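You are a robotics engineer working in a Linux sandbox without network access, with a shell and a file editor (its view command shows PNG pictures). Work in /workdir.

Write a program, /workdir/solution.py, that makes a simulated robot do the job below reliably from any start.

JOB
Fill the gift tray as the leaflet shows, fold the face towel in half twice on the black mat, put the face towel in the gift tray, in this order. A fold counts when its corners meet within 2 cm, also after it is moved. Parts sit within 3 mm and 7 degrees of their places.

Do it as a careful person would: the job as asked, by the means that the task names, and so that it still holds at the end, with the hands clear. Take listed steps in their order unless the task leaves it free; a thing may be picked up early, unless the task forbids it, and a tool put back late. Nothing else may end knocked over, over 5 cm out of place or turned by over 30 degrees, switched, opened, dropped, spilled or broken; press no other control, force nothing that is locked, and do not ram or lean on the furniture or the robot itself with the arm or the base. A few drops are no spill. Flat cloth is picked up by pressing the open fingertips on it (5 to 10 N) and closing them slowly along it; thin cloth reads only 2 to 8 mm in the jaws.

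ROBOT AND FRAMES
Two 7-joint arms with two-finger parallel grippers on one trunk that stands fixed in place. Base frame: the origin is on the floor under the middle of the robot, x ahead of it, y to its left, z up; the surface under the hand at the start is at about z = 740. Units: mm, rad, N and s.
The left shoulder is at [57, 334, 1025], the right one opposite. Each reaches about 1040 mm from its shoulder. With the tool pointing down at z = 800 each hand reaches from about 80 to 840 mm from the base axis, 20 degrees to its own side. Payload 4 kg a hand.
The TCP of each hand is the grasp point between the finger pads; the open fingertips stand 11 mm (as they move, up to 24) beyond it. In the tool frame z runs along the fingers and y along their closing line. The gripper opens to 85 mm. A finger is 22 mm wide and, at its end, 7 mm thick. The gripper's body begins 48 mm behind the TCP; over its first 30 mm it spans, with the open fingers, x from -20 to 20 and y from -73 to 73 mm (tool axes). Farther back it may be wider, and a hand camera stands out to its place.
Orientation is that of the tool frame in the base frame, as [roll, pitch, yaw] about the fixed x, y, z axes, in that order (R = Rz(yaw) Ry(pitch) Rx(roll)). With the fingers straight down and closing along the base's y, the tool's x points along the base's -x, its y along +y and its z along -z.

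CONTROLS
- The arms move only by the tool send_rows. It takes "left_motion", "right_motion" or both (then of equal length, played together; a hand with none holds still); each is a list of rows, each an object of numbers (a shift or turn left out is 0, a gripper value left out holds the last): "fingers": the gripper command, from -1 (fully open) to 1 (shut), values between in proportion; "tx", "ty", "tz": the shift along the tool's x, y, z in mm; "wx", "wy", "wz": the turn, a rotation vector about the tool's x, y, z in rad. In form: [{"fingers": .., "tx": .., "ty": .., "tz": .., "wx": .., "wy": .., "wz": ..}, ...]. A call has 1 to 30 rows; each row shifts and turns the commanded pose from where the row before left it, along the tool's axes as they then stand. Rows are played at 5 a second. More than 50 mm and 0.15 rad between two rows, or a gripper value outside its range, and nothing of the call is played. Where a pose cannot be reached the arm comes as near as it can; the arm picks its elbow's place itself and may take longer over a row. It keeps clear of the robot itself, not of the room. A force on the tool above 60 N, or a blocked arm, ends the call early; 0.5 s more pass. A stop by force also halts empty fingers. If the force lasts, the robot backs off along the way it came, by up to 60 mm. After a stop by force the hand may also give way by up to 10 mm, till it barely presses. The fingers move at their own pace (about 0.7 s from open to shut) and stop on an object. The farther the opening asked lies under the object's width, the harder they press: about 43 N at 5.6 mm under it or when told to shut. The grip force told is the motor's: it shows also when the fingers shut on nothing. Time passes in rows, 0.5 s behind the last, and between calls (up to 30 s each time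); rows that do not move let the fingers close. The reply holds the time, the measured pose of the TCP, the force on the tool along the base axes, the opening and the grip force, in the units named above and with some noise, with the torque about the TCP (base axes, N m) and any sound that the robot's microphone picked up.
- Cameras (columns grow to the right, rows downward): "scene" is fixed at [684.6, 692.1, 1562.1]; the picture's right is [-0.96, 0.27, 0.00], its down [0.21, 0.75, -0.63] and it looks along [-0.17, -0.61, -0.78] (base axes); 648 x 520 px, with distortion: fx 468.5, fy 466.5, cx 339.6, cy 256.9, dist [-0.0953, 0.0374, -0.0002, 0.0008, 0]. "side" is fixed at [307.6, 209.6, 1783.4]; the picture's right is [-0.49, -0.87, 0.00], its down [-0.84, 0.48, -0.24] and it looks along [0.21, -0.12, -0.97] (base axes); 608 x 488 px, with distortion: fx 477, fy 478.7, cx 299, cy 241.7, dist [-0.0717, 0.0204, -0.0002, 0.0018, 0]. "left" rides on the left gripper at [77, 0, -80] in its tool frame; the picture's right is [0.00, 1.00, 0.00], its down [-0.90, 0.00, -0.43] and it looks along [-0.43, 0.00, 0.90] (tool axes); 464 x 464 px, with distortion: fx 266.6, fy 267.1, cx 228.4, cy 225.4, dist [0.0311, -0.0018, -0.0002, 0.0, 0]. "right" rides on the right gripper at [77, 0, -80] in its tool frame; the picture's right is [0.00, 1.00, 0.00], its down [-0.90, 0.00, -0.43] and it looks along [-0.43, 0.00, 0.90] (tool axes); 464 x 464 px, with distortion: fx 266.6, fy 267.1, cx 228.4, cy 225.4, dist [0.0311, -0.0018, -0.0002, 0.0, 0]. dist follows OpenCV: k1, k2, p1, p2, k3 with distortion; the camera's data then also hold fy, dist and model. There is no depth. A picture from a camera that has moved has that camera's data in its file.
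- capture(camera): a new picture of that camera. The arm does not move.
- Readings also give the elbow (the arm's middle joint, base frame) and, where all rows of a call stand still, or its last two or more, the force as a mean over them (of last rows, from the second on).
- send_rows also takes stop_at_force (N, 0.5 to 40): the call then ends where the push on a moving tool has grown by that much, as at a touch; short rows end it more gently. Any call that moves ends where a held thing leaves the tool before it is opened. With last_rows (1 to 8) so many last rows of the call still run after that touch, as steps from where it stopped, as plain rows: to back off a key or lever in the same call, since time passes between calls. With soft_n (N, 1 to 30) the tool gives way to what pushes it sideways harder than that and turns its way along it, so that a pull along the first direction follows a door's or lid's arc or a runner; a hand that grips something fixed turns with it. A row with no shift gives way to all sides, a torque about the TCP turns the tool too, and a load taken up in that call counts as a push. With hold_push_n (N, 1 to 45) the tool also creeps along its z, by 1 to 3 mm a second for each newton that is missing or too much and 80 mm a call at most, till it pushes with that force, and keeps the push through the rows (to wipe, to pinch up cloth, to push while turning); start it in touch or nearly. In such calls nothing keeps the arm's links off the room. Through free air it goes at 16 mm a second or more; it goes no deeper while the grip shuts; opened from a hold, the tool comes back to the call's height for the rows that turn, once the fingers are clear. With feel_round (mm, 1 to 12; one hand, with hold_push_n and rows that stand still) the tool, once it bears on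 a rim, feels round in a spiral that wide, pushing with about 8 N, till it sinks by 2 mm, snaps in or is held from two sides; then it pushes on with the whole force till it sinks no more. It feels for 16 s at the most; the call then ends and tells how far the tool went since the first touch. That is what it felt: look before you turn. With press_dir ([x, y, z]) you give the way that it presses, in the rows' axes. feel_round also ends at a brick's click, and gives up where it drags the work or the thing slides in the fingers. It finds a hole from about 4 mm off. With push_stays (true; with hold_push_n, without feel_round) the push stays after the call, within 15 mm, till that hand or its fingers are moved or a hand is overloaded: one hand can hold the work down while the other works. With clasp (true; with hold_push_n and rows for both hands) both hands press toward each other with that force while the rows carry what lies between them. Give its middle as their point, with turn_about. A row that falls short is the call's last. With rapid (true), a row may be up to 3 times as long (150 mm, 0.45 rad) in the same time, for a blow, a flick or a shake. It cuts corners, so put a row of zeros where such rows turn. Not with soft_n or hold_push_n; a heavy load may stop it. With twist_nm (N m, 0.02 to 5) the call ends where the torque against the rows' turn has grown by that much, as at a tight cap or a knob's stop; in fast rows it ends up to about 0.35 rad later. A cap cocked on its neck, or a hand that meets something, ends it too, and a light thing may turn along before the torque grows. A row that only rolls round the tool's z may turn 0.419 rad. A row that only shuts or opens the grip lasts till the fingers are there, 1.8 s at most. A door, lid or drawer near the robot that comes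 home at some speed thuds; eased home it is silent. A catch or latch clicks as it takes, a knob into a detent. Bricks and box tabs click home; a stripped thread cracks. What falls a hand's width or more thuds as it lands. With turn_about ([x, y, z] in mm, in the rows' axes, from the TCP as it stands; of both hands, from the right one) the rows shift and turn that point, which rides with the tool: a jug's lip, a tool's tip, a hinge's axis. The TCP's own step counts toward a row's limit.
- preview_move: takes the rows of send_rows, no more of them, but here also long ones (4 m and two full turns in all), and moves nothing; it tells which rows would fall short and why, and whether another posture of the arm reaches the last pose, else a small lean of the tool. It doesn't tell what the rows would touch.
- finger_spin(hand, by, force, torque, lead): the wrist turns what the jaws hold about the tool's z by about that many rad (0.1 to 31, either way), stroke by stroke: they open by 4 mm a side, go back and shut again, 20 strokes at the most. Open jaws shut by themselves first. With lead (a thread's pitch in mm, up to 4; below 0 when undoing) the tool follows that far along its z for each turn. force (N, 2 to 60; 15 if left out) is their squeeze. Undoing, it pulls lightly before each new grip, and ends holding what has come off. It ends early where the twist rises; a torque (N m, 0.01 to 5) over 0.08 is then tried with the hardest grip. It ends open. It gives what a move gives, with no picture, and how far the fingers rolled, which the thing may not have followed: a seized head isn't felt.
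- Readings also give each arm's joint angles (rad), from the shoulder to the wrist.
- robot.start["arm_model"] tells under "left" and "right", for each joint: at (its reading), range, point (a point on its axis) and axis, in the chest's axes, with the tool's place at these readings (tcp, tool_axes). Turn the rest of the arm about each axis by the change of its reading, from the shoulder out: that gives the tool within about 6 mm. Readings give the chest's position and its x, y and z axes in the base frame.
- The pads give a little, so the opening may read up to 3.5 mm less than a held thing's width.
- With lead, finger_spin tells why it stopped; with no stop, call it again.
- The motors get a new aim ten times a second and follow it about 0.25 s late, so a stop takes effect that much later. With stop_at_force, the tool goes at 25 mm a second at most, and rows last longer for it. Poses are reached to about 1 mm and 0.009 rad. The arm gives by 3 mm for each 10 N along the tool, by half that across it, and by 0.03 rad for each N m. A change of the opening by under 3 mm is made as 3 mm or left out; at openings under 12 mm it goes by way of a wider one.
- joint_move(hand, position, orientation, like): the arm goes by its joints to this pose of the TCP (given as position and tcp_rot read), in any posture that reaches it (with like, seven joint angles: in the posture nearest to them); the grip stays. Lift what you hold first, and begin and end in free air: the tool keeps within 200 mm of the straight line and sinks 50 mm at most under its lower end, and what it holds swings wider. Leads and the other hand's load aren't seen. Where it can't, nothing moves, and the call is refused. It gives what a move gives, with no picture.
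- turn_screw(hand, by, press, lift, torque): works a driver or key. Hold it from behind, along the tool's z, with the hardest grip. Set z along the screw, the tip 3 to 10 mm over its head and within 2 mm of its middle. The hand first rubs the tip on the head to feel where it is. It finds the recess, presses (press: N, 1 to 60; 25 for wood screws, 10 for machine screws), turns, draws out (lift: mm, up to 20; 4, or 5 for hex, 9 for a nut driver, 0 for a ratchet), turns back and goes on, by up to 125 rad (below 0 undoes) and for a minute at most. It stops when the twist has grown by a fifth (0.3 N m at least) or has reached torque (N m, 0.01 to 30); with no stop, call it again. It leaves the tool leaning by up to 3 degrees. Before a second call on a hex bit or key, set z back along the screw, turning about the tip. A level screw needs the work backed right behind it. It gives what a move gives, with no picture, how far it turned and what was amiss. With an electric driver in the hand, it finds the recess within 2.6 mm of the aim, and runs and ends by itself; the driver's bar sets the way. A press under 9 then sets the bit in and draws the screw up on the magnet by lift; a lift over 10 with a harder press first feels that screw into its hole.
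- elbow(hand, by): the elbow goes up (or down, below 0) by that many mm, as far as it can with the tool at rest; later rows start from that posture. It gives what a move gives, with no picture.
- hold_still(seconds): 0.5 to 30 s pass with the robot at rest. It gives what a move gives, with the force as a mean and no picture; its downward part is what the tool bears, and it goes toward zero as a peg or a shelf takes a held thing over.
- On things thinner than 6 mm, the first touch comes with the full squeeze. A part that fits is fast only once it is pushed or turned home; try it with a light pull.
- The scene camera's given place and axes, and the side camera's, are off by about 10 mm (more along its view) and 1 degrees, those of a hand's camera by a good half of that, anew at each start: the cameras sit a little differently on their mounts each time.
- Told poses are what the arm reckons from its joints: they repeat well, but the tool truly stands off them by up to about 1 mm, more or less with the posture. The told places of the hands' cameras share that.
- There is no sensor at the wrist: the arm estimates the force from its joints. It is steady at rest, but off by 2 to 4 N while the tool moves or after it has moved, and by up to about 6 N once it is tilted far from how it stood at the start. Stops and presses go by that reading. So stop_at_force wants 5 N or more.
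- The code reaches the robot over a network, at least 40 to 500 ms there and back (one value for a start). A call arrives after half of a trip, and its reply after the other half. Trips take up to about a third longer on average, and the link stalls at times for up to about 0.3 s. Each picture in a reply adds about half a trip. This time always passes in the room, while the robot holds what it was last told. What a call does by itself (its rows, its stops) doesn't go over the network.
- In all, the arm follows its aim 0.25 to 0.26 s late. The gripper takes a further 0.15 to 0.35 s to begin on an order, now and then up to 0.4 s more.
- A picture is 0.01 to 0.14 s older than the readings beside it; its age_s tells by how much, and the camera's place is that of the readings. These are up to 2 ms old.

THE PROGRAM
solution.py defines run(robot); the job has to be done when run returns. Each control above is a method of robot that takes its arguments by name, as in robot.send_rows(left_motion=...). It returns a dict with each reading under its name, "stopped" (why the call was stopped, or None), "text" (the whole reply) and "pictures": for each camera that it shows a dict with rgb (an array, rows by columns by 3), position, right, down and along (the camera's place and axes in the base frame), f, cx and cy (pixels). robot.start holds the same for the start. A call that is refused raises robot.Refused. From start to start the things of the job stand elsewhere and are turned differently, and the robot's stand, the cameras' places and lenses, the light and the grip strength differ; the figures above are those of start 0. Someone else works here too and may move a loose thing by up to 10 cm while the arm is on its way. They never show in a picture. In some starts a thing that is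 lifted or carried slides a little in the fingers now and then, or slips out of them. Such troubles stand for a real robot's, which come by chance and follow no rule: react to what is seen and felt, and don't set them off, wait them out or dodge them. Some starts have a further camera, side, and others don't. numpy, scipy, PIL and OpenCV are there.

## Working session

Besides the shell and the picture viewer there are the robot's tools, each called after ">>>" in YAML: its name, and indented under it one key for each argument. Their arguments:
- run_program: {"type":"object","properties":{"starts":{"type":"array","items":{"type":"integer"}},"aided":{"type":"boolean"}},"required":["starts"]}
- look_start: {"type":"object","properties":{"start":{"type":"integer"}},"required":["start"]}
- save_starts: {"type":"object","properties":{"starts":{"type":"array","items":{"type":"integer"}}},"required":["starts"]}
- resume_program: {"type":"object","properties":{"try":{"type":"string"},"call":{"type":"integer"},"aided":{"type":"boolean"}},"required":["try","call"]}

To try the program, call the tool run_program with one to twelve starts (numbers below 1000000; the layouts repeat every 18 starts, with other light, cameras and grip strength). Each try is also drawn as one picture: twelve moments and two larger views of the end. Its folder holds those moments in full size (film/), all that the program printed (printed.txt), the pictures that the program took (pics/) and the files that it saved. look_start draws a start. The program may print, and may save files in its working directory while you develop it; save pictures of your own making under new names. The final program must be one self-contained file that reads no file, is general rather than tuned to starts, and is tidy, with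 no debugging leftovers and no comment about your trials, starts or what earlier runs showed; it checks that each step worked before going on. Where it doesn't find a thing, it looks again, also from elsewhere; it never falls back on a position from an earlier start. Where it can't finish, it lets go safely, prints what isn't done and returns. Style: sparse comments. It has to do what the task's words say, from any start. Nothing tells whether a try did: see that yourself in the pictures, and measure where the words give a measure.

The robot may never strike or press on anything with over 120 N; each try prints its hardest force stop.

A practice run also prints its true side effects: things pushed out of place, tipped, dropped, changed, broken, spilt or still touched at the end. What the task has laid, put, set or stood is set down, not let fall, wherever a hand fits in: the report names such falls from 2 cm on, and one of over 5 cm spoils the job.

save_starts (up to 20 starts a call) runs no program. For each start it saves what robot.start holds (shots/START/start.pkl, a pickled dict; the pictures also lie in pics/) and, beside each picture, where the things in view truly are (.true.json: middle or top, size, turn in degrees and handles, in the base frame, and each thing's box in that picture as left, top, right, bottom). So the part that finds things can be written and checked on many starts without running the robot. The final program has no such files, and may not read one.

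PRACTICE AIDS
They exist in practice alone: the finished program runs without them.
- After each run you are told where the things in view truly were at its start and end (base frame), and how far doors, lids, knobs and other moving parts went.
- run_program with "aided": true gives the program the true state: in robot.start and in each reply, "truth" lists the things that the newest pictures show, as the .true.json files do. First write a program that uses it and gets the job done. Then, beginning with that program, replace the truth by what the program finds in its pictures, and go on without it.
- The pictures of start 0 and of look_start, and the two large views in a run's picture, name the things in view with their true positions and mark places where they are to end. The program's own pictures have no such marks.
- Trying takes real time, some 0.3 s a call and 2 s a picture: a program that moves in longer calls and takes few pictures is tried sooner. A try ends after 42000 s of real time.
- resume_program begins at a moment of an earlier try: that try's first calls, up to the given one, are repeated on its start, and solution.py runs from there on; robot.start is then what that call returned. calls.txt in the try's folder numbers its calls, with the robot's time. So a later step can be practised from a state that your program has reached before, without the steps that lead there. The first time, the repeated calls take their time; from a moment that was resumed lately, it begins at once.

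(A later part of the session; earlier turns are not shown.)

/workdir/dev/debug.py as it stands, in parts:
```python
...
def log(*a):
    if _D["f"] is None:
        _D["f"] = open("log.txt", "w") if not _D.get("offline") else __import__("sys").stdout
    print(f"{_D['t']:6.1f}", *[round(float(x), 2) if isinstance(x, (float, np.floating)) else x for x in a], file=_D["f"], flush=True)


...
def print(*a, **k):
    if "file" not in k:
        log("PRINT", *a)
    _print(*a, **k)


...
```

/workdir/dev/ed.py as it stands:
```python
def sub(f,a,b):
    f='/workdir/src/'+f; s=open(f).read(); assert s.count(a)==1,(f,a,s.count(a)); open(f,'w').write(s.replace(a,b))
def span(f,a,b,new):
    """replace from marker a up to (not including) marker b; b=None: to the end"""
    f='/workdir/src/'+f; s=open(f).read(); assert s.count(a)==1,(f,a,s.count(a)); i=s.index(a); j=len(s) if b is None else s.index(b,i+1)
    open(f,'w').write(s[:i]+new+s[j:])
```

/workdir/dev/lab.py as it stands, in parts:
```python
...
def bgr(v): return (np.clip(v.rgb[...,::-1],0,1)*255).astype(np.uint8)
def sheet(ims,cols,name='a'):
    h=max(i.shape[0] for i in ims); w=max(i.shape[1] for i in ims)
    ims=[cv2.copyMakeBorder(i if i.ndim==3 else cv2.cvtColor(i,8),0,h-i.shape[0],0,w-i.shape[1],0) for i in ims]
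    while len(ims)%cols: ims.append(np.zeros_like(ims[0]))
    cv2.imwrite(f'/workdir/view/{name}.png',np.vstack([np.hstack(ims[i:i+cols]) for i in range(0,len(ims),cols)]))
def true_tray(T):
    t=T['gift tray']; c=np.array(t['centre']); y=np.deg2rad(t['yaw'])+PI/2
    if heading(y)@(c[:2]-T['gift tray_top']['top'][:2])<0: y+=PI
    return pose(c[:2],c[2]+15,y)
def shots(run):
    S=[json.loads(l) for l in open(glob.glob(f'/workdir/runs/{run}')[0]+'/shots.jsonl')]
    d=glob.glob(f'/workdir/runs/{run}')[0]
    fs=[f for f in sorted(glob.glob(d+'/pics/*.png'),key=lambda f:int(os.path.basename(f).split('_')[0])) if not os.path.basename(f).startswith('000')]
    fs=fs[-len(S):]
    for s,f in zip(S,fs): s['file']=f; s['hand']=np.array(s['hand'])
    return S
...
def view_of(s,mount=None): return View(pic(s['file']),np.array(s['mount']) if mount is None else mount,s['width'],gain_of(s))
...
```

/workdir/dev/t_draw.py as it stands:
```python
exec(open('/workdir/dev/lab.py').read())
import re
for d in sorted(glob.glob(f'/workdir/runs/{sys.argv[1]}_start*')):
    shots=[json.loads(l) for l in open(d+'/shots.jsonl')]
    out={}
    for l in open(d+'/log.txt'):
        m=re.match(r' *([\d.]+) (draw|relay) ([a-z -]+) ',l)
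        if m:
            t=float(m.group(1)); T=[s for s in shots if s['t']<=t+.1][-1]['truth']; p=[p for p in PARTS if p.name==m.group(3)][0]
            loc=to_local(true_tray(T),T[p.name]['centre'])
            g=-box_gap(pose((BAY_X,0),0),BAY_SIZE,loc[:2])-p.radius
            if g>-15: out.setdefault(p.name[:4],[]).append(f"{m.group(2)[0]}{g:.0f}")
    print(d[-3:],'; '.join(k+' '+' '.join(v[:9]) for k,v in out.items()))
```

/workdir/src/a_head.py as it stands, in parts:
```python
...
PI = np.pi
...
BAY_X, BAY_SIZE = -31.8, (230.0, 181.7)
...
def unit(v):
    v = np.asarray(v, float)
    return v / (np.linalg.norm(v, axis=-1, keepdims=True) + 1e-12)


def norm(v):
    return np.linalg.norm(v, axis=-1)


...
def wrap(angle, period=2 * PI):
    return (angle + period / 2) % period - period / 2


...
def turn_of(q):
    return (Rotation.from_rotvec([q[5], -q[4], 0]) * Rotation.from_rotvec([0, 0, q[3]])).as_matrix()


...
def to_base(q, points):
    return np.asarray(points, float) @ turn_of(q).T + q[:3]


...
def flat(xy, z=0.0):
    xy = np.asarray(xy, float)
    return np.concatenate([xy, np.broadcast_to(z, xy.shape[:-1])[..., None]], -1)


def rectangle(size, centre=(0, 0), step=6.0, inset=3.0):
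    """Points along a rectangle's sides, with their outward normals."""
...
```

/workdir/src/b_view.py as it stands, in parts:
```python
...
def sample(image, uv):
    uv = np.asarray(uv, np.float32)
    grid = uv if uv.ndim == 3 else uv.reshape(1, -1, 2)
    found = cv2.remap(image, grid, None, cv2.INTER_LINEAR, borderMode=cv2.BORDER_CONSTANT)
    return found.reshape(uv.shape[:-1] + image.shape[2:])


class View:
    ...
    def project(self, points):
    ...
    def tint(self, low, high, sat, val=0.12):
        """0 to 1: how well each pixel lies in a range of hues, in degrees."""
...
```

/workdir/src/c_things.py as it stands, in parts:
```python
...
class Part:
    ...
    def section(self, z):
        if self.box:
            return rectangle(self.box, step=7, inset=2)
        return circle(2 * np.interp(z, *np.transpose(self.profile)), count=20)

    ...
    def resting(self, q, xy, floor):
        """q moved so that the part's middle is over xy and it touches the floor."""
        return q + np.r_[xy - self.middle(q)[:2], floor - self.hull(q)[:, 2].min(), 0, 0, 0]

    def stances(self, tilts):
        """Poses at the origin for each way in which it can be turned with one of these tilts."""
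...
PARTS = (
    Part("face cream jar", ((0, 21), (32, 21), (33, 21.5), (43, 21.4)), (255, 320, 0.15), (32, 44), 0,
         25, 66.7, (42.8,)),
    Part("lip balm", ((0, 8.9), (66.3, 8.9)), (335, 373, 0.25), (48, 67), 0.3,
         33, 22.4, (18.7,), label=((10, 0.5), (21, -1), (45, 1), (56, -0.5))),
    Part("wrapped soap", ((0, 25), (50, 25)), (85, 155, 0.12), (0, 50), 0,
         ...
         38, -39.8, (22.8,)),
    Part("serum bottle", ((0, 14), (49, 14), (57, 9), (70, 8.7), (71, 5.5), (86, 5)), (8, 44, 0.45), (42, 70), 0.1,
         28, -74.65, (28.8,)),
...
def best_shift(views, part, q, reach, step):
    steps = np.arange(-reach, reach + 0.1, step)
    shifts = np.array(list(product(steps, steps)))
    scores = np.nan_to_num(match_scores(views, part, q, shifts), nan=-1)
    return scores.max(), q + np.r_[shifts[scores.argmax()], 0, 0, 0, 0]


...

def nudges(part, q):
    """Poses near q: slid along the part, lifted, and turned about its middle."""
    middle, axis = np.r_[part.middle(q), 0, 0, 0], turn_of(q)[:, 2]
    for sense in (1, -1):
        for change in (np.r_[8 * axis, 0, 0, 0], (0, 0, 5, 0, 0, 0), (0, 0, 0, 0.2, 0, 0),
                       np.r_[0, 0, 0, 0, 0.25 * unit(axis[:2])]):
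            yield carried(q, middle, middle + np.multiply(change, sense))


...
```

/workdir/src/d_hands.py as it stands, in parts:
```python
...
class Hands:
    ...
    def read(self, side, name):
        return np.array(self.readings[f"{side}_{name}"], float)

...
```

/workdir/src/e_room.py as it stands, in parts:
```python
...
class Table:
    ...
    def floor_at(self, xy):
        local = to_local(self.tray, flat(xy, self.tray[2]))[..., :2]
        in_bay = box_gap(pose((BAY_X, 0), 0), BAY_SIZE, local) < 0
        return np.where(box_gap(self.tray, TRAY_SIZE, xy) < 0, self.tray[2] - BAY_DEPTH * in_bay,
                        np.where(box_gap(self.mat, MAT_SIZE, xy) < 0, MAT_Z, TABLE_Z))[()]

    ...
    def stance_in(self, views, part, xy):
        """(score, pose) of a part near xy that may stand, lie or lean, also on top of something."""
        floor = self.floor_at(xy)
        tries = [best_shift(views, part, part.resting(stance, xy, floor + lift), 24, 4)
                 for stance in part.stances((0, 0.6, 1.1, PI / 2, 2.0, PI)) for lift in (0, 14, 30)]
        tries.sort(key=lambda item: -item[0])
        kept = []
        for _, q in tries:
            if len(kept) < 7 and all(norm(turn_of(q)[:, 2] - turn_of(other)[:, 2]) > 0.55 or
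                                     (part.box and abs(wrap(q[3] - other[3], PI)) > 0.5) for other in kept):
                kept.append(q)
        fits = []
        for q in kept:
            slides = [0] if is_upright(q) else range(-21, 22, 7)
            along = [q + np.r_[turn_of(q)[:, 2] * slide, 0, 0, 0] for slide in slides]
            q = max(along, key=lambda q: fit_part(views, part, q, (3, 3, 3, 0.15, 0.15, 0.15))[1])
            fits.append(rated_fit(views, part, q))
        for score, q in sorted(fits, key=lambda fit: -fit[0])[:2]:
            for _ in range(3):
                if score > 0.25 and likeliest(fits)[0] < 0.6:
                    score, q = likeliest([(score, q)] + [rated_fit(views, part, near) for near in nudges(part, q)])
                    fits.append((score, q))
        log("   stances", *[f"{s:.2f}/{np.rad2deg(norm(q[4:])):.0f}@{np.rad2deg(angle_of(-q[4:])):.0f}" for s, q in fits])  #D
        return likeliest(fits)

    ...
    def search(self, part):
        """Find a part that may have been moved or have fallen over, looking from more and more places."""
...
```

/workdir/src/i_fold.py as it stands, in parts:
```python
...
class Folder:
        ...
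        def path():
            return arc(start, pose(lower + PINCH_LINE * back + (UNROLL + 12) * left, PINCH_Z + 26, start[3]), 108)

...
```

>>> run_program:
  starts: [149,150,153,157]
  aided: true

```text
start 149: the program ran to its end; ended at 2295 s after 770 calls; force stops 0; side effects: none; picture: runs/047_start149/film.png
truly, at the start (base frame, mm): gift tray middle [580.0, -205.0, 756.0], turned 109.0 degrees; face cream jar middle [484.0, 408.0, 762.0], turned 98.0 degrees; serum bottle middle [702.0, 334.0, 784.0], turned -96.0 degrees; wrapped soap middle [603.0, 354.0, 765.0], turned -63.0 degrees; lip balm middle [546.0, 332.0, 773.0], turned 15.0 degrees; roll-on perfume middle [678.0, 385.0, 780.0], turned 13.0 degrees; face towel middle [546.0, 150.0, 760.0], its own corners [[470.0, 143.0, 745.0], [538.0, 49.0, 746.0], [664.0, 240.0, 745.0], [439.0, 163.0, 769.0]], 31% lying open; black mat top [575.0, 80.0, 742.0], turned 90.0 degrees; gift tray top [610.0, -194.0, 746.0], turned -71.0 degrees; saddle hook middle [506.0, 485.0, 771.0], turned -90.0 degrees; yellow nail polish middle [506.0, -455.0, 774.0], turned -90.0 degrees; blue nail polish middle [572.0, -455.0, 774.0], turned -90.0 degrees; saddle hook middle [506.0, 530.0, 771.0], turned -90.0 degrees; lipstick cap middle [440.0, -455.0, 760.0], turned 90.0 degrees; rack post middle [655.0, 505.0, 818.0], turned 90.0 degrees; beige foundation bottle middle [638.0, -455.0, 776.0], turned -90.0 degrees
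truly, at the end (base frame, mm): gift tray middle [595.0, -212.0, 756.0], turned 106.0 degrees; face cream jar middle [499.0, -309.0, 774.0], turned 54.0 degrees; serum bottle middle [461.0, -172.0, 798.0], turned -41.0 degrees; wrapped soap middle [479.0, -236.0, 778.0], turned -74.0 degrees; lip balm middle [488.0, -266.0, 786.0], turned -166.0 degrees; roll-on perfume middle [471.0, -206.0, 793.0], turned -125.0 degrees; face towel middle [546.0, 150.0, 760.0], its own corners [[470.0, 143.0, 745.0], [538.0, 49.0, 746.0], [664.0, 240.0, 745.0], [439.0, 163.0, 769.0]], 31% lying open; black mat top [575.0, 80.0, 742.0], turned 90.0 degrees; gift tray top [626.0, -203.0, 746.0], turned -74.0 degrees; yellow nail polish middle [506.0, -455.0, 774.0], turned -90.0 degrees; blue nail polish middle [572.0, -455.0, 774.0], turned -90.0 degrees; saddle hook middle [506.0, 485.0, 771.0], turned -90.0 degrees; beige foundation bottle middle [638.0, -455.0, 776.0], turned -90.0 degrees; saddle hook middle [506.0, 530.0, 771.0], turned -90.0 degrees; cream foundation bottle middle [704.0, -455.0, 776.0], turned -90.0 degrees; hook holder middle [528.0, 530.0, 760.0], turned -90.0 degrees
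lip balm: laid down for practice
roll-on perfume: laid down for practice
serum bottle: laid down for practice
serum bottle: it is not to be seen
Stopped: dev stop. Not done: fold the face towel twice and put it in the gift tray; see that the gifts still sit in their pockets.

start 150: the program ran to its end; ended at 3100 s after 874 calls; force stops 0; side effects: none; picture: runs/047_start150/film.png
truly, at the start (base frame, mm): gift tray middle [542.0, -226.0, 756.0], turned 79.0 degrees; face cream jar middle [562.0, 367.0, 762.0], turned -72.0 degrees; serum bottle middle [465.0, 363.0, 784.0], turned 45.0 degrees; wrapped soap middle [412.0, 354.0, 765.0], turned -11.0 degrees; lip balm middle [620.0, 310.0, 773.0], turned -19.0 degrees; roll-on perfume middle [675.0, 378.0, 780.0], turned -180.0 degrees; face towel middle [520.0, 81.0, 761.0], its own corners [[448.0, 63.0, 745.0], [521.0, -24.0, 748.0], [649.0, 167.0, 746.0], [408.0, 129.0, 762.0]], 35% lying open; black mat top [525.0, 80.0, 742.0], turned 90.0 degrees; gift tray top [574.0, -232.0, 746.0], turned -101.0 degrees; blue nail polish middle [522.0, -455.0, 774.0], turned -90.0 degrees; beige foundation bottle middle [588.0, -455.0, 776.0], turned -90.0 degrees; yellow nail polish middle [456.0, -455.0, 774.0], turned -90.0 degrees; saddle hook middle [456.0, 485.0, 771.0], turned -90.0 degrees; cream foundation bottle middle [654.0, -455.0, 776.0], turned -90.0 degrees; lipstick cap middle [390.0, -455.0, 760.0], turned 90.0 degrees; rack post middle [605.0, 505.0, 818.0], turned 90.0 degrees
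truly, at the end (base frame, mm): gift tray middle [528.0, -224.0, 756.0], turned 79.0 degrees; face cream jar middle [400.0, -269.0, 774.0], turned -158.0 degrees; serum bottle middle [543.0, -306.0, 759.0], turned 79.0 degrees; wrapped soap middle [413.0, -194.0, 778.0], turned -101.0 degrees; lip balm middle [408.0, -225.0, 786.0], turned 24.0 degrees; roll-on perfume middle [420.0, -163.0, 794.0], turned -84.0 degrees; face towel middle [520.0, 81.0, 761.0], its own corners [[448.0, 63.0, 745.0], [521.0, -24.0, 748.0], [649.0, 167.0, 746.0], [408.0, 129.0, 762.0]], 35% lying open; black mat top [525.0, 80.0, 742.0], turned 90.0 degrees; gift tray top [560.0, -230.0, 746.0], turned -101.0 degrees; rack post middle [605.0, 505.0, 818.0], turned 90.0 degrees; rack post middle [605.0, 575.0, 818.0], turned 90.0 degrees; saddle hook middle [456.0, 530.0, 771.0], turned -90.0 degrees; saddle hook middle [456.0, 575.0, 771.0], turned -90.0 degrees; saddle hook middle [456.0, 485.0, 771.0], turned -90.0 degrees; hook holder middle [477.0, 530.0, 760.0], turned -90.0 degrees; beige foundation bottle middle [588.0, -455.0, 776.0], turned -90.0 degrees
lip balm: laid down for practice
roll-on perfume: laid down for practice
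serum bottle: laid down for practice
serum bottle: it is not to be seen
serum bottle: it is not to be seen
serum bottle: it is not to be seen
Stopped: the serum bottle does not come to sit in its pocket. Not done: fill the gift tray; fold the face towel twice and put it in the gift tray; see that the gifts still sit in their pockets.

start 153: the program ran to its end; ended at 1110 s after 511 calls; force stops 0; side effects: none; picture: runs/047_start153/film.png
truly, at the start (base frame, mm): gift tray middle [443.0, -302.0, 755.0], turned 87.0 degrees; face cream jar middle [435.0, 269.0, 762.0], turned 122.0 degrees; serum bottle middle [241.0, 321.0, 784.0], turned -170.0 degrees; wrapped soap middle [234.0, 43.0, 765.0], turned -174.0 degrees; lip balm middle [339.0, 305.0, 773.0], turned -172.0 degrees; roll-on perfume middle [586.0, 323.0, 780.0], turned -89.0 degrees; face towel middle [431.0, 105.0, 762.0], its own corners [[367.0, 90.0, 745.0], [440.0, 3.0, 748.0], [531.0, 211.0, 746.0], [350.0, 79.0, 782.0]], 30% lying open; black mat top [425.0, 30.0, 742.0], turned 90.0 degrees; gift tray top [476.0, -303.0, 745.0], turned -93.0 degrees; gift tray leaflet middle [762.0, -69.0, 873.0], turned -86.0 degrees; beige foundation bottle middle [488.0, -505.0, 776.0], turned -90.0 degrees; cream foundation bottle middle [554.0, -505.0, 776.0], turned -90.0 degrees; blue nail polish middle [422.0, -505.0, 774.0], turned -90.0 degrees; saddle hook middle [356.0, 435.0, 771.0], turned -90.0 degrees; rack post middle [505.0, 455.0, 818.0], turned 90.0 degrees; yellow nail polish middle [356.0, -505.0, 774.0], turned -90.0 degrees
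truly, at the end (base frame, mm): gift tray middle [425.0, -300.0, 755.0], turned 88.0 degrees; face cream jar middle [306.0, -364.0, 774.0], turned 42.0 degrees; serum bottle middle [241.0, 321.0, 784.0], turned -170.0 degrees; wrapped soap middle [307.0, -288.0, 777.0], turned 88.0 degrees; lip balm middle [307.0, -319.0, 785.0], turned 139.0 degrees; roll-on perfume middle [138.0, 144.0, 57.0], turned 124.0 degrees; face towel middle [431.0, 105.0, 762.0], its own corners [[367.0, 90.0, 745.0], [440.0, 3.0, 748.0], [531.0, 211.0, 746.0], [350.0, 79.0, 782.0]], 30% lying open; black mat top [425.0, 30.0, 742.0], turned 90.0 degrees; gift tray top [457.0, -301.0, 745.0], turned -92.0 degrees; saddle hook middle [356.0, 435.0, 771.0], turned -90.0 degrees; saddle hook middle [356.0, 480.0, 771.0], turned -90.0 degrees; rack post middle [505.0, 455.0, 818.0], turned 90.0 degrees; hook holder middle [377.0, 480.0, 760.0], turned -90.0 degrees; rack post middle [505.0, 525.0, 818.0], turned 90.0 degrees; yellow nail polish middle [356.0, -505.0, 774.0], turned -90.0 degrees; blue nail polish middle [422.0, -505.0, 774.0], turned -90.0 degrees
lip balm: laid down for practice
lip balm: the right hand fell short of its aim
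lip balm: it slipped out of the fingers
wrapped soap: it slipped out of the fingers
roll-on perfume: laid down for practice
roll-on perfume: it slipped out of the fingers
roll-on perfume: it is not to be seen
roll-on perfume: it is not to be seen
roll-on perfume: it is not to be seen
Stopped: the roll-on perfume does not come to sit in its pocket. Not done: fill the gift tray; fold the face towel twice and put it in the gift tray; see that the gifts still sit in their pockets.

start 157: the program ran to its end; ended at 3181 s after 859 calls; force stops 0; side effects: none; picture: runs/047_start157/film.png
truly, at the start (base frame, mm): gift tray middle [568.0, -149.0, 756.0], turned -139.0 degrees; face cream jar middle [534.0, 404.0, 762.0], turned -168.0 degrees; serum bottle middle [838.0, 413.0, 784.0], turned -102.0 degrees; wrapped soap middle [685.0, 434.0, 765.0], turned -159.0 degrees; lip balm middle [734.0, 391.0, 773.0], turned 120.0 degrees; roll-on perfume middle [671.0, 366.0, 780.0], turned 76.0 degrees; face towel middle [570.0, 196.0, 762.0], its own corners [[504.0, 183.0, 745.0], [570.0, 93.0, 749.0], [685.0, 296.0, 746.0], [464.0, 242.0, 755.0]], 33% lying open; black mat top [575.0, 130.0, 742.0], turned 90.0 degrees; gift tray top [546.0, -124.0, 747.0], turned 41.0 degrees; saddle hook middle [506.0, 535.0, 771.0], turned -90.0 degrees; saddle hook middle [506.0, 580.0, 771.0], turned -90.0 degrees; lipstick cap middle [440.0, -405.0, 760.0], turned 90.0 degrees; yellow nail polish middle [506.0, -405.0, 774.0], turned -90.0 degrees; rack post middle [655.0, 555.0, 818.0], turned 90.0 degrees; hook holder middle [527.0, 580.0, 760.0], turned -90.0 degrees; blue nail polish middle [572.0, -405.0, 774.0], turned -90.0 degrees
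truly, at the end (base frame, mm): gift tray middle [565.0, -148.0, 756.0], turned -139.0 degrees; face cream jar middle [693.0, -194.0, 775.0], turned 82.0 degrees; serum bottle middle [498.0, -29.0, 761.0], turned 131.0 degrees; wrapped soap middle [636.0, -243.0, 778.0], turned 41.0 degrees; lip balm middle [659.0, -224.0, 786.0], turned 87.0 degrees; roll-on perfume middle [612.0, -264.0, 793.0], turned -171.0 degrees; face towel middle [570.0, 196.0, 762.0], its own corners [[504.0, 183.0, 745.0], [570.0, 93.0, 749.0], [685.0, 296.0, 746.0], [464.0, 242.0, 755.0]], 33% lying open; black mat top [575.0, 130.0, 742.0], turned 90.0 degrees; gift tray top [544.0, -123.0, 747.0], turned 41.0 degrees; cream foundation bottle middle [704.0, -405.0, 776.0], turned -90.0 degrees; beige foundation bottle middle [638.0, -405.0, 776.0], turned -90.0 degrees; blue nail polish middle [572.0, -405.0, 774.0], turned -90.0 degrees; brown foundation bottle middle [704.0, -470.0, 776.0], turned -90.0 degrees; green nail polish middle [638.0, -470.0, 774.0], turned -90.0 degrees; yellow nail polish middle [506.0, -405.0, 774.0], turned -90.0 degrees; teal nail polish middle [572.0, -470.0, 774.0], turned -90.0 degrees
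lip balm: laid down for practice
roll-on perfume: laid down for practice
serum bottle: laid down for practice
serum bottle: it is not to be seen
serum bottle: it is not to be seen
serum bottle: it is not to be seen
Stopped: the serum bottle does not come to sit in its pocket. Not done: fill the gift tray; fold the face towel twice and put it in the gift tray; see that the gifts still sit in their pockets.
```

```bash
cd /workdir; python dev/t_draw.py 047; for s in 150 157; do echo == $s; grep -A400 "TESTDROP serum" runs/047_start$s/log.txt | grep -E "examine|sighting|PRINT|TEST|draw|relay" | head -12 | cut -c1-170; done; echo; grep -B6 -A1 "perfume: it slipped" runs/047_start153/log.txt | cut -c1-200; grep -B4 -A1 "fell short of" runs/047_start153/log.txt | cut -c1-200
```

```text
149 lip  r2; roll d2 d10 d2 d10 d2 d2 d9 r23; seru d-0 d16 r32
150 lip  r4; roll r41
153 lip  r0; roll d9 r19
157 lip  r3; roll r25
== 150
 779.7 TESTDROP serum bottle 1 0.0 [ 430.4  -280.   1059.9    -0.01    0.      0.  ]
 799.8 examine serum bottle [ 556.16 -245.33] 0.35 [ 599.38 -322.35  761.35    4.32    1.43   -0.63] err [17.   0.9  2.8] tilt 90
 799.8 PRINT serum bottle: laid down for practice
 828.9   sighting 0.17 [513.55  50.47] err [-29.4 356.5  -3. ] tilt 90
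 828.9   sighting 0.16 [ 425.7  -126.11] err [-117.3  179.9   55.5] tilt 90
 828.9   sighting 0.15 [537.95  55.37] err [ -5.  361.4  -3. ] tilt 90
 836.6   sighting 0.19 [ 424.31 -128.81] err [-118.7  177.2   55.5] tilt 90
 836.6   sighting 0.17 [513.55  50.47] err [-29.4 356.5  -3. ] tilt 90
 836.6   sighting 0.15 [537.95  55.37] err [ -5.  361.4  -3. ] tilt 90
 845.8   sighting 0.27 [ 424.31 -128.81] err [-118.7  177.2   55.5] tilt 90
 865.8 examine serum bottle [ 424.31 -128.81] 0.21 [ 398.71 -189.9   782.76    2.75   -0.53   -1.43] err [-129.4  156.4   25.7] tilt 90
 865.8   sighting 0.18 [ 456.87 -127.05] err [-86.1 179.   55.5] tilt 90
== 157
 840.1 TESTDROP serum bottle 2 25.85 [ 430.1 -279.9 1060.6    0.     0.    -0. ]
 858.7 examine serum bottle [539.13 -78.12] 0.58 [580.6  -65.78 760.62  -0.79   1.16   1.04] err [ 0.6 -0.5 -0. ] tilt 90
 896.8 TESTPUSH [510.9  -49.7  915.5   -4.01   0.    -0.01]
 896.8 PRINT serum bottle: laid down for practice
 904.7   sighting 0.41 [499.66 -45.16] err [  1.7 -16.2  -0.5] tilt 90
 922.2 examine serum bottle [499.66 -45.16] 0.35 [569.35  31.35 776.22  -0.98   1.18   0.99] err [38.5 32.6 16.5] tilt 90
 922.2   sighting 0.33 [523.33  11.46] err [25.3 40.5 -5. ] tilt 90
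 961.2 examine serum bottle [523.33  11.46] 0.42 [566.96  33.77 776.41  -0.79   1.24   1.02] err [35.8 35.5 13.9] tilt 90
 961.2   sighting 0.26 [515.24 185.66] err [ 17.2 214.7  24. ] tilt 90
 987.9   sighting 0.21 [512.63 187.1 ] err [ 14.6 216.1  24. ] tilt 90
 987.9   sighting 0.21 [515.24 185.66] err [ 17.2 214.7  24. ] tilt 90
 987.9   sighting 0.19 [1017.01  241.29] err [519.  270.3  22. ] tilt 90

 777.9 relay roll-on perfume 141.94 ('right', array([ 377.74, -275.15,  774.72,   -1.6 ,   -0.25,    0.01]), np.float64(0.0))
 804.4 measure right roll-on perfume 0.66 0.67 0.68 [ 374.09 -246.85  754.24   -0.      0.06    1.55] err [-0.3  0.4 -0.8] tilt 90
 804.4    preview every row is in reach
 812.8    took 22.0 21.0
 815.9 STOP stopped in row 12 (right hand): the held thing left the tool; the commanded pose is now the measured one
 815.9 TEXT heard: thud
 815.9 PRINT roll-on perfume: it slipped out of the fingers
 817.7 TEXT heard: thud
 260.4 measure right lip balm 0.78 0.75 0.81 [333.62   3.04 752.43   0.     0.06   1.59] err [-0.6 -0.1  0.8] tilt 90
 260.4    preview every row is in reach
 267.5    took 17.5 21.1
 276.9 TEXT right hand out of reach, approached as far as the arm can: row 24 (row 24: the arm would meet the robot's body; short by 5.0 mm and 0.0 rad)
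 276.9 PRINT lip balm: the right hand fell short of its aim
 278.4 JOINT MOVE right 430 [1.91 0.4  0.87 2.23 0.59 0.48 1.44] 0.0 stopped (right hand): the held thing left the tool; the commanded pose is now the measured one
```

```bash
cd /workdir && cat dev/lab.py | head -80; cat dev/t_last.py; cat dev/t_st.py | head -40
```

```text
import glob,json,os,pickle,sys,time
from itertools import combinations
for _f in sorted(glob.glob('/workdir/src/*.py')): exec(open(_f).read())
exec(open('/workdir/dev/debug.py').read()); _D['offline']=True; print=_print
np.set_printoptions(precision=2,suppress=True,linewidth=200)
def pic(f):
    p=json.load(open(f[:-4]+'.json')); p['rgb']=cv2.imread(f)[...,::-1].copy(); return p
def views(run,side,mount,sel=None,**k):
    fs=[f for f in sorted(glob.glob(f'{run}/pics/*_{side}.png')) if not os.path.basename(f).startswith('000')]
    return [View(pic(f),mount,**k) for f in (fs if sel is None else [fs[i] for i in sel])]
def bgr(v): return (np.clip(v.rgb[...,::-1],0,1)*255).astype(np.uint8)
def sheet(ims,cols,name='a'):
    h=max(i.shape[0] for i in ims); w=max(i.shape[1] for i in ims)
    ims=[cv2.copyMakeBorder(i if i.ndim==3 else cv2.cvtColor(i,8),0,h-i.shape[0],0,w-i.shape[1],0) for i in ims]
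    while len(ims)%cols: ims.append(np.zeros_like(ims[0]))
    cv2.imwrite(f'/workdir/view/{name}.png',np.vstack([np.hstack(ims[i:i+cols]) for i in range(0,len(ims),cols)]))
def true_tray(T):
    t=T['gift tray']; c=np.array(t['centre']); y=np.deg2rad(t['yaw'])+PI/2
    if heading(y)@(c[:2]-T['gift tray_top']['top'][:2])<0: y+=PI
    return pose(c[:2],c[2]+15,y)
def shots(run):
    S=[json.loads(l) for l in open(glob.glob(f'/workdir/runs/{run}')[0]+'/shots.jsonl')]
    d=glob.glob(f'/workdir/runs/{run}')[0]
    fs=[f for f in sorted(glob.glob(d+'/pics/*.png'),key=lambda f:int(os.path.basename(f).split('_')[0])) if not os.path.basename(f).startswith('000')]
    fs=fs[-len(S):]
    for s,f in zip(S,fs): s['file']=f; s['hand']=np.array(s['hand'])
    return S
_G={}
def gain_of(s):
    d=os.path.dirname(s['file']); k=(d,s['side'])
    if k not in _G:
        fs=sorted((f for f in glob.glob(f"{d}/*_{s['side']}.png") if not os.path.basename(f).startswith('000')),key=lambda f:int(os.path.basename(f).split('_')[0]))
        _G[k]=white_balance(View(pic(fs[0]),np.zeros(6),85.0)) if s['side']!='scene' else 1.0
    return _G[k]
def view_of(s,mount=None): return View(pic(s['file']),np.array(s['mount']) if mount is None else mount,s['width'],gain_of(s))
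def rot(im): return cv2.rotate(im,cv2.ROTATE_180)
def tag(im,t): cv2.putText(im,t,(3,14),0,0.5,(0,0,255),1,cv2.LINE_AA); return im
def draw_outline(v,o,truth=None,size=464):
    k=size/464; im=cv2.resize(rot(bgr(v)),(size,size),interpolation=cv2.INTER_AREA)
    P=lambda xy,z=CLOTH_Z: np.round((463-v.project(flat(xy,z)))*k).astype(int)
    if o is not None:
      for p,s in zip(P(o.points[::2]),o.seen[::2]): cv2.circle(im,tuple(p),0,(0,160,0) if s else (255,0,255),-1)
      for c in o.corners():
        if c.flaw<9:
            p=P(c.place); cv2.line(im,tuple(p),tuple(P(c.place+c.inward*21)),(255,0,0),1); cv2.putText(im,f'{c.flaw:.1f}',tuple(p+[4,-4]),0,0.42,(255,255,0),1,cv2.LINE_AA)
    if truth and 'face towel' in truth:
        for i,c in enumerate(truth['face towel']['own_corners']):
            p=P(np.array(c[:2]),c[2]); cv2.circle(im,tuple(p),3,(0,0,255),1); cv2.putText(im,'ABCD'[i],tuple(p+[-12,12]),0,0.4,(0,0,255),1,cv2.LINE_AA)
    return im
# t_last.py RUN first last [cols size]: hand pictures of calls first..last
exec(open('/workdir/dev/lab.py').read())
run,a,b=sys.argv[1],int(sys.argv[2]),int(sys.argv[3]); cols=int(sys.argv[4]) if len(sys.argv)>4 else 4; sz=int(sys.argv[5]) if len(sys.argv)>5 else 350
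d=glob.glob(f'/workdir/runs/{run}')[0]
fs=sorted((f for f in glob.glob(d+'/pics/*.png') if a<=int(os.path.basename(f).split('_')[0])<=b),key=lambda f:int(os.path.basename(f).split('_')[0]))
sheet([tag(cv2.resize(rot(cv2.imread(f)),(sz,sz),interpolation=cv2.INTER_AREA),os.path.basename(f)[:-4]) for f in fs],cols); print(len(fs))
exec(open('/workdir/dev/lab.py').read())
import re
def cases(pattern):
    for d in sorted(glob.glob(f'/workdir/runs/{pattern}')):
        if not os.path.exists(d+'/log.txt'): continue
        L=[l for l in open(d+'/log.txt') if ' examine ' in l]
        if not L: continue
        S=shots(os.path.basename(d))
        cal=[l for l in open(d+'/log.txt') if 'calibrated' in l]
        if not cal: continue
        m=re.findall(r'\[(.*?)\]',cal[-1])
        for l in L:
            t=float(l.split()[0]); name=re.search(r'examine (.*?) \[',l)[1]
            xy=np.array(re.search(r'\[(.*?)\]',l)[1].split(),float)
            ss=[s for s in S if s['t']<=t+0.01 and s['side']!='scene'][-3:]
            yield d,t,next(p for p in PARTS if p.name==name),xy,ss,np.array(m[0].split(),float),np.array(m[1].split(),float)
if __name__=='__main__':
  for d,t,part,xy,ss,mat,tray in cases(sys.argv[1]):
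    if len(sys.argv)>2 and not eval(sys.argv[2]): continue
    table=Table(None); table.mat,table.tray=mat,tray
    _D['truth']=ss[-1]['truth']; _D['t']=t
    t0=time.time(); score,q=table.stance_in([view_of(s) for s in ss],part,xy)
    print(d[-12:],t,part.name,round(score,2),error(part,q),'tilt',round(np.rad2deg(norm(q[4:]))),'%.1fs'%(time.time()-t0))
```

```bash
cd /workdir && cat > dev/t_ser.py <<'EOF'
exec(open('/workdir/dev/lab.py').read())
ims=[]; part=PARTS[4]
for run,t in [('047_start150',799.8),('047_start157',922.2)]:
    ss=[s for s in shots(run) if s['t']<=t+.05][-3:]
    row=[];row2=[]
    for s in ss:
        v=view_of(s); c=np.array(s['truth'][part.name]['centre'],float); u=v.project(c[None])[0].astype(int)
        crop=lambda im: cv2.resize(cv2.getRectSubPix(im,(150,150),(float(u[0]),float(u[1]))),(240,240),interpolation=cv2.INTER_CUBIC)
        row+= [crop(bgr(v)),crop((v.tint(*part.tint)*255).astype(np.uint8))]
    ims+=row
sheet(ims,6)
EOF
python dev/t_ser.py; sed -n 1,100p src/b_view.py
```

```text
# ---------------------------------------------------------------- pictures

def band(x, low, high, soft):
    return np.clip(np.minimum(x - low, high - x) / soft + 0.5, 0, 1)


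def sample(image, uv):
    uv = np.asarray(uv, np.float32)
    grid = uv if uv.ndim == 3 else uv.reshape(1, -1, 2)
    found = cv2.remap(image, grid, None, cv2.INTER_LINEAR, borderMode=cv2.BORDER_CONSTANT)
    return found.reshape(uv.shape[:-1] + image.shape[2:])


class View:
    """A hand camera's picture. `mount` is that camera's shift and turn from its told place."""

    def __init__(self, picture, mount, opening, gain=1.0):
        self.mount = mount
        self.told_eye = np.array(picture["position"], float)
        self.told_axes = np.array([picture["right"], picture["down"], picture["along"]], float)
        self.lens = np.array([[picture["f"], 0, picture["cx"]],
                              [0, picture.get("fy", picture["f"]), picture["cy"]], [0, 0, 1.0]])
        self.dist = np.array(picture.get("dist", np.zeros(5)), float)
        self.rgb = cv2.GaussianBlur((picture["rgb"] / 255 * gain).astype(np.float32), (0, 0), 0.6)
        self.clear = self.past_fingers(self.rgb.shape[:2], opening)
        self.hue, self.sat, self.val = cv2.split(cv2.cvtColor(self.rgb, cv2.COLOR_RGB2HSV))
        self.tints = {}

    def past_fingers(self, shape, opening):
        """1 where the gripper does not block the view."""
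        inner = opening / 250
        finger = np.array([[inner - 0.05, 0.2], [inner, 0.13], [inner + 0.16, 0.13], [inner + 0.45, 0.4],
                           [2, 0.4], [2, 2], [0, 2], [0, 0.66], [inner - 0.05, 0.66], [inner - 0.02, 0.45],
                           [inner - 0.05, 0.33]])
        clear = np.zeros(shape, np.float32)
        clear[2:-2, 2:-2] = 1
        for side in (1, -1):
            corners = finger * [side, 1] * np.diag(self.lens)[:2] + self.lens[:2, 2]
            cv2.fillPoly(clear, [corners.astype(np.int32)], 0)
        return clear

    @property
    def eye(self):
        return self.told_eye + self.mount[:3] @ self.told_axes

    @property
    def axes(self):
        return Rotation.from_rotvec(self.mount[3:]).as_matrix() @ self.told_axes

    def project(self, points):
        seen = (np.asarray(points, float) - self.eye) @ self.axes.T
        x, y = np.moveaxis(np.clip(seen[..., :2] / np.maximum(seen[..., 2:], 1e-3), -1.6, 1.6), -1, 0)
        k1, k2, p1, p2, k3 = self.dist
        r2 = x * x + y * y
        gain = 1 + r2 * (k1 + r2 * (k2 + r2 * k3))
        bent = np.stack([x * gain + 2 * p1 * x * y + p2 * (r2 + 2 * x * x),
                         y * gain + 2 * p2 * x * y + p1 * (r2 + 2 * y * y)], -1)
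        return bent * np.diag(self.lens)[:2] + self.lens[:2, 2]

    def on_plane(self, uv, z):
        ideal = cv2.undistortPoints(np.asarray(uv, float).reshape(-1, 1, 2), self.lens, self.dist)[:, 0]
        rays = flat(ideal, 1.0) @ self.axes
        return self.eye + rays * (z - self.eye[2]) / np.minimum(rays[:, 2:], -0.05)

    def sees(self, points):
        return sample(self.clear, self.project(points)) > 0.99

    def without(self, bodies):
        """This view with what lies behind the hulls of some point sets left out."""
        view = copy(self)
        view.clear = self.clear.copy()
        for points in bodies:
            hull = cv2.convexHull(np.round(self.project(points)).astype(np.int32))
            cv2.fillConvexPoly(view.clear, hull, 0)
            cv2.polylines(view.clear, [hull], True, 0, 3)
        return view

    def tint(self, low, high, sat, val=0.12):
        """0 to 1: how well each pixel lies in a range of hues, in degrees."""
        key = (low, high, sat, val)
        if key not in self.tints:
            hue = (self.hue - low + 30) % 360 - 30
            self.tints[key] = band(hue, 0, high - low, 4) * band(self.sat, sat, 9, 0.1) * band(self.val, val, 9, 0.06)
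        return self.tints[key]


class Grid:
    """A plan of the table."""

    def __init__(self, low, high, cell):
        self.low, self.cell = np.array(low, float), cell
        xs, ys = (np.arange(a, b, cell) for a, b in zip(low, high))
        self.xy = np.stack(np.meshgrid(xs, ys), -1)

    def plan(self, views, image_of, z):
        """Mean of the views' images on the plane at z, and where any of them sees it."""
        total = count = 0
        for view in views:
```

View /workdir/view/a.png

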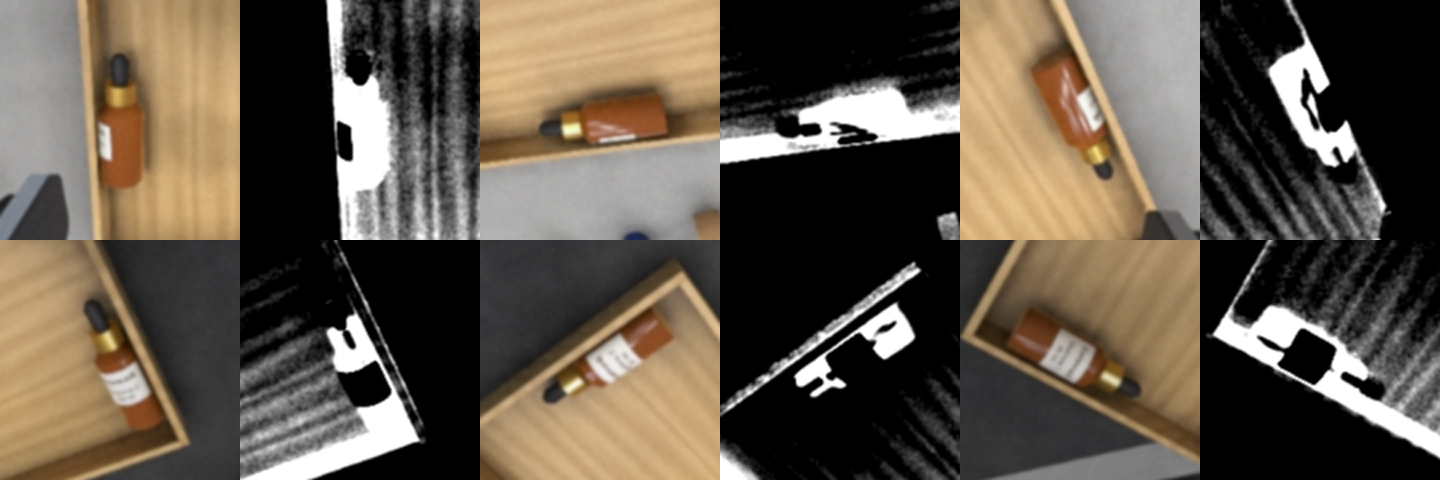

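```bash
cd /workdir && cat > dev/t_ser2.py <<'EOF'
exec(open('/workdir/dev/lab.py').read())
import re
part=PARTS[4]; ims=[]; H={}
for d in sorted(glob.glob('/workdir/runs/04[2-7]_*')):
    L=[l for l in open(d+'/log.txt') if re.search('measure \w+ serum',l)]
    if not L: continue
    S=shots(os.path.basename(d))
    for l in L[:1]+L[-1:]:
        t=float(l.split()[0]); q=np.array(re.search(r'\[(.*?)\]',l)[1].split(),float)
        if float(l.split()[6])<0.4: continue
        s=[s for s in S if s['t']<=t+.05 and s['side']!='scene'][-1]; v=view_of(s)
        for z in (5,11,17,30,44,48,52,56,62,68):
            xy,n=part.section(z); P=to_base(q,flat(xy,z)); f=np.sum(flat(n)@turn_of(q).T*unit(v.eye-P),1)>.1
            if f.any():
                uv=v.project(P[f]); H.setdefault(z,[]).append([np.median(sample(c,uv)) for c in (v.hue,v.sat,v.val)])
    s=[s for s in S if s['side']=='right'][1]; v=view_of(s); T=true_tray(s['truth'])
    uv=v.project(to_base(T,flat(rectangle(BAY_SIZE,(BAY_X,0))[0],-12))); k=(sample(v.sat,uv)>.4)&(sample(v.clear,uv)>.9)
    if k.any(): H.setdefault('wood',[]).append([np.percentile(sample(c,uv)[k],10) for c in (v.hue,v.sat,v.val)])
for z,a in H.items():
    a=np.array(a); print(z,len(a),*[np.percentile(a[:,i],[2,20,50,80,98]) for i in range(3)])
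EOF
python dev/t_ser2.py
```

```text
5 86 [11.71 15.1  17.89 21.08 49.76] [0.06 0.09 0.14 0.34 0.5 ] [0.11 0.14 0.27 0.36 0.48]
11 86 [13.17 15.74 17.64 19.8  24.38] [0.09 0.14 0.2  0.47 0.61] [0.12 0.16 0.29 0.38 0.48]
17 86 [15.31 17.03 18.51 19.78 24.06] [0.12 0.17 0.23 0.51 0.62] [0.14 0.18 0.31 0.4  0.5 ]
30 86 [ 16.41  18.96  21.51  34.17 133.95] [0.03 0.11 0.2  0.58 0.71] [0.18 0.3  0.42 0.49 0.6 ]
44 86 [17.86 19.85 22.15 27.35 59.59] [0.05 0.14 0.3  0.61 0.77] [0.21 0.3  0.44 0.53 0.65]
48 86 [18.66 20.3  21.6  23.26 25.42] [0.19 0.35 0.47 0.69 0.82] [0.22 0.28 0.37 0.45 0.64]
52 86 [20.75 22.04 22.82 23.58 25.29] [0.6  0.67 0.69 0.72 0.77] [0.34 0.41 0.44 0.5  0.63]
56 86 [22.38 23.23 23.77 24.36 25.61] [0.68 0.71 0.72 0.75 0.78] [0.31 0.38 0.41 0.47 0.6 ]
62 86 [26.37 27.37 28.86 31.59 33.9 ] [0.62 0.65 0.73 0.81 0.85] [0.21 0.27 0.34 0.42 0.51]
68 86 [31.61 33.98 35.03 36.26 37.84] [0.59 0.63 0.67 0.75 0.81] [0.26 0.31 0.38 0.46 0.62]
wood 45 [30.24 30.73 31.1  31.52 32.46] [0.4  0.41 0.43 0.52 0.58] [0.3  0.35 0.39 0.46 0.53]/workdir/dev/t_ser2.py:5: SyntaxWarning: invalid escape sequence '\w'
  L=[l for l in open(d+'/log.txt') if re.search('measure \w+ serum',l)]
```

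```bash
cd /workdir && sed -i 's/C=\[c for c in cases(.04\[0-7\]_\*.) if c\[2\] is old\]/C=[(*c[:2],None,*c[3:]) for c in cases("04[0-7]_*") if c[2] is old]/' dev/t_ser3.py && python - <<'EOF'
import glob,re,numpy as np,collections
n=collections.Counter(); bad=collections.defaultdict(list)
for f in glob.glob('/workdir/runs/04[2-7]_*/log.txt'):
    for l in open(f):
        m=re.match(r' *[\d.]+ spot ([a-z -]+) (-?[\d.]+) \[(.*?)\] err \[(.*?)\]',l)
        if m and float(m[2])>.35:
            n[m[1]]+=1
            if np.linalg.norm(np.array(m[4].split(),float))>30: bad[m[1]].append((f[14:26],m[2],[int(float(x)) for x in m[3].split()[:2]]))
print(n); 
for k,v in bad.items(): print(k,len(v),v[:12])
EOF
A="dict(tint=(8,27.5,0.4),coloured=(42,58))"; B="dict(tint=(8,27.5,0.3),coloured=(42,58),faint=0.25)"; time timeout 570 python dev/t_ser3.py ex "$A" "$B"
```

```text
Counter({'serum bottle': 286, 'roll-on perfume': 230, 'wrapped soap': 215, 'lip balm': 168, 'face cream jar': 112})
real	9m30.017s
user	0m0.789s
sys	0m0.048s
```

```bash
cd /workdir && pkill -f t_ser3; sed -i 's/for l in P.map(ex,near+\[c for c in C if not any(c is n for n in near)\]\[::6\]): print(l)/print(len(near),len(C))\n    for l in P.imap(ex,near[::-1][:26]): print(l,flush=True)/' dev/t_ser3.py; A="dict(tint=(8,27.5,0.4),coloured=(42,58))"; B="dict(tint=(8,27.5,0.3),coloured=(42,58),faint=0.25)"; time timeout 570 python dev/t_ser3.py ex "$A" "$B"
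```

```text
62 161
047_start157   1658 tilt  90 off  38 0.41/ 44/  5  0.42/ 24/118  0.53/  1/ 90
047_start157   1257 tilt  90 off  34 0.24/ 42/ 90  0.39/ 33/ 78  0.38/ 32/ 94
047_start157   1088 tilt  90 off  71 0.22/ 86/ 36  0.46/ 30/107  0.41/ 30/108
047_start157   1028 tilt  90 off  27 0.26/ 44/ 88  0.48/ 23/100  0.35/ 40/  1
047_start157    961 tilt  90 off  48 0.33/ 36/ 70  0.48/ 31/109  0.46/ 33/107
047_start157    922 tilt  90 off  16 0.41/ 33/ 89  0.48/ 27/ 90  0.51/  1/ 90
047_start157    859 tilt  90 off  18 0.58/  1/ 89  0.57/  1/ 90  0.59/  1/ 90
047_start150   2725 tilt  90 off  33 0.36/ 38/ 94  0.62/  0/ 90  0.64/  0/ 90
047_start150   1378 tilt  90 off  46 0.36/ 33/ 79  0.49/ 20/ 71  0.62/  1/ 91
047_start150    800 tilt  90 off  62 0.34/ 17/ 89  0.51/ 26/ 75  0.66/  0/ 90
047_start149   2223 tilt   0 off   1 0.65/  2/  1  0.62/  2/  1  0.62/  2/  1
047_start149   1851 tilt  90 off  13 0.39/ 20/ 94  0.45/ 25/ 90  0.58/  2/ 91
047_start149   1648 tilt  90 off  49 0.39/ 21/ 93  0.56/  2/ 92  0.58/  2/ 91
047_start149   1606 tilt  90 off  69 0.34/ 73/  8  0.60/  2/ 89  0.62/  2/ 89
047_start149   1336 tilt  90 off  37 0.36/ 21/ 89  0.56/  2/ 89  0.58/  2/ 89
047_start149   1302 tilt  90 off  41 0.25/ 33/ 93  0.56/  2/ 91  0.59/  4/ 94
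047_start149   1267 tilt  90 off  14 0.33/ 19/112  0.58/  2/ 92  0.58/  3/ 94
047_start149   1160 tilt  90 off  12 0.39/ 22/105  0.53/  2/ 92  0.56/  2/ 91
047_start149   1113 tilt  90 off  14 0.60/  1/ 90  0.60/  1/ 90  0.60/  1/ 90
046_start183   1778 tilt  51 off  38 0.68/  2/ 50  0.65/  2/ 51  0.52/ 34/129
046_start183   1695 tilt  91 off   2 0.67/  1/ 90  0.64/  1/ 90  0.66/  1/ 90
real	9m30.018s
user	0m1.117s
sys	0m0.108s
```

```bash
cd /workdir && pkill -f t_ser3; cat > /tmp/e.py <<'EOF'
exec(open('/workdir/dev/ed.py').read())
sub('c_things.py','(8, 44, 0.45), (42, 70), 0.1,','(8, 27.5, 0.3), (42, 58), 0.25,')
span('e_room.py','''        floor = self.floor_at(xy)
        tries = [best_shift''','''        fits = []
        for q in kept:''','''        floor, kept = self.floor_at(xy), []
        for tilts, lifts, count in (((0, PI / 2, PI), [0], 3), ((0, 0.6, 1.1, PI / 2, 2.0, PI), (2, 15, 30), 6)):
            tries = [best_shift(views, part, part.resting(stance, xy, floor + lift), 24, 4)
                     for stance in part.stances(tilts) for lift in lifts]
            kept += distinct(part, [q for _, q in sorted(tries, key=lambda item: -item[0])])[:count]
''')
sub('c_things.py','''def nudges(part, q):
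''','''def distinct(part, poses):
    """The poses that are turned otherwise than those before them."""
    kept = []
    for q in poses:
        if all(norm(turn_of(q)[:, 2] - turn_of(other)[:, 2]) > 0.6
               or (part.box and abs(wrap(q[3] - other[3], PI)) > 0.5) for other in kept):
            kept.append(q)
    return kept


def nudges(part, q):
''')
sub('e_room.py','range(-21, 22, 7)','range(-35, 36, 7)')
EOF
python /tmp/e.py; sed -i 's/near\[::-1\]\[:26\]/near[::-1][:int(os.environ["N"])]/' dev/t_ser3.py; (N=34 python dev/t_ser3.py ex "dict(faint=0.45)" > /tmp/ser.txt 2>&1 &) ; sleep 575; cat /tmp/ser.txt
```

```text
62 161
047_start157   1658 tilt  90 off  38 0.53/  1/ 90  0.52/  1/ 90
047_start157   1257 tilt  90 off  34 0.50/  1/ 91  0.49/  1/ 91
047_start157   1088 tilt  90 off  71 0.43/ 30/106  0.43/  2/ 85
047_start157   1028 tilt  90 off  27 0.41/ 25/ 85  0.49/  2/ 92
047_start157    961 tilt  90 off  48 0.46/ 33/107  0.45/ 33/107
047_start157    922 tilt  90 off  16 0.51/  1/ 91  0.51/  1/ 91
047_start157    859 tilt  90 off  18 0.60/  1/ 89  0.61/  1/ 90
047_start150   2725 tilt  90 off  33 0.51/  7/ 78  0.52/  7/ 78
047_start150   1378 tilt  90 off  46 0.62/  1/ 91  0.53/ 31/ 71
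047_start150    800 tilt  90 off  62 0.52/ 30/ 73  0.69/  0/ 90
047_start149   2223 tilt   0 off   1 0.62/  2/  1  0.62/  2/  1
047_start149   1851 tilt  90 off  13 0.58/  2/ 91  0.59/  2/ 91
047_start149   1648 tilt  90 off  49 0.58/  2/ 91  0.60/  2/ 91
047_start149   1606 tilt  90 off  69 0.62/  2/ 89  0.64/  2/ 89
047_start149   1336 tilt  90 off  37 0.58/  2/ 89  0.60/  2/ 89
047_start149   1302 tilt  90 off  41 0.59/  4/ 94  0.60/  4/ 94
047_start149   1267 tilt  90 off  14 0.59/  2/ 92  0.61/  2/ 92
047_start149   1160 tilt  90 off  12 0.56/  2/ 92  0.58/  2/ 92
047_start149   1113 tilt  90 off  14 0.61/  1/ 90  0.60/  1/ 90
046_start183   1778 tilt  51 off  38 0.65/  2/ 51  0.65/  2/ 51
046_start183   1695 tilt  91 off   2 0.66/  1/ 90  0.67/  1/ 91
046_start183   1433 tilt  91 off  49 0.67/  1/ 92  0.68/  1/ 92
046_start183   1091 tilt  91 off   2 0.60/  2/ 91  0.61/  2/ 91
046_start183   1041 tilt  91 off   2 0.68/  1/ 90  0.69/  1/ 90
046_start183    924 tilt  90 off   1 0.64/  0/ 91  0.65/  0/ 91
046_start183    862 tilt  90 off   2 0.61/  2/ 89  0.62/  2/ 89
046_start164   1457 tilt  90 off   3 0.62/  2/ 90  0.67/  2/ 90
046_start164   1385 tilt  89 off   2 0.65/  1/ 88  0.66/  1/ 88
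046_start164   1319 tilt  89 off  17 0.61/  2/ 90  0.63/  2/ 89
046_start164   1256 tilt  89 off  18 0.58/  1/ 90  0.60/  2/ 91
046_start164   1199 tilt  89 off  10 0.68/  1/ 89  0.70/  1/ 89
```

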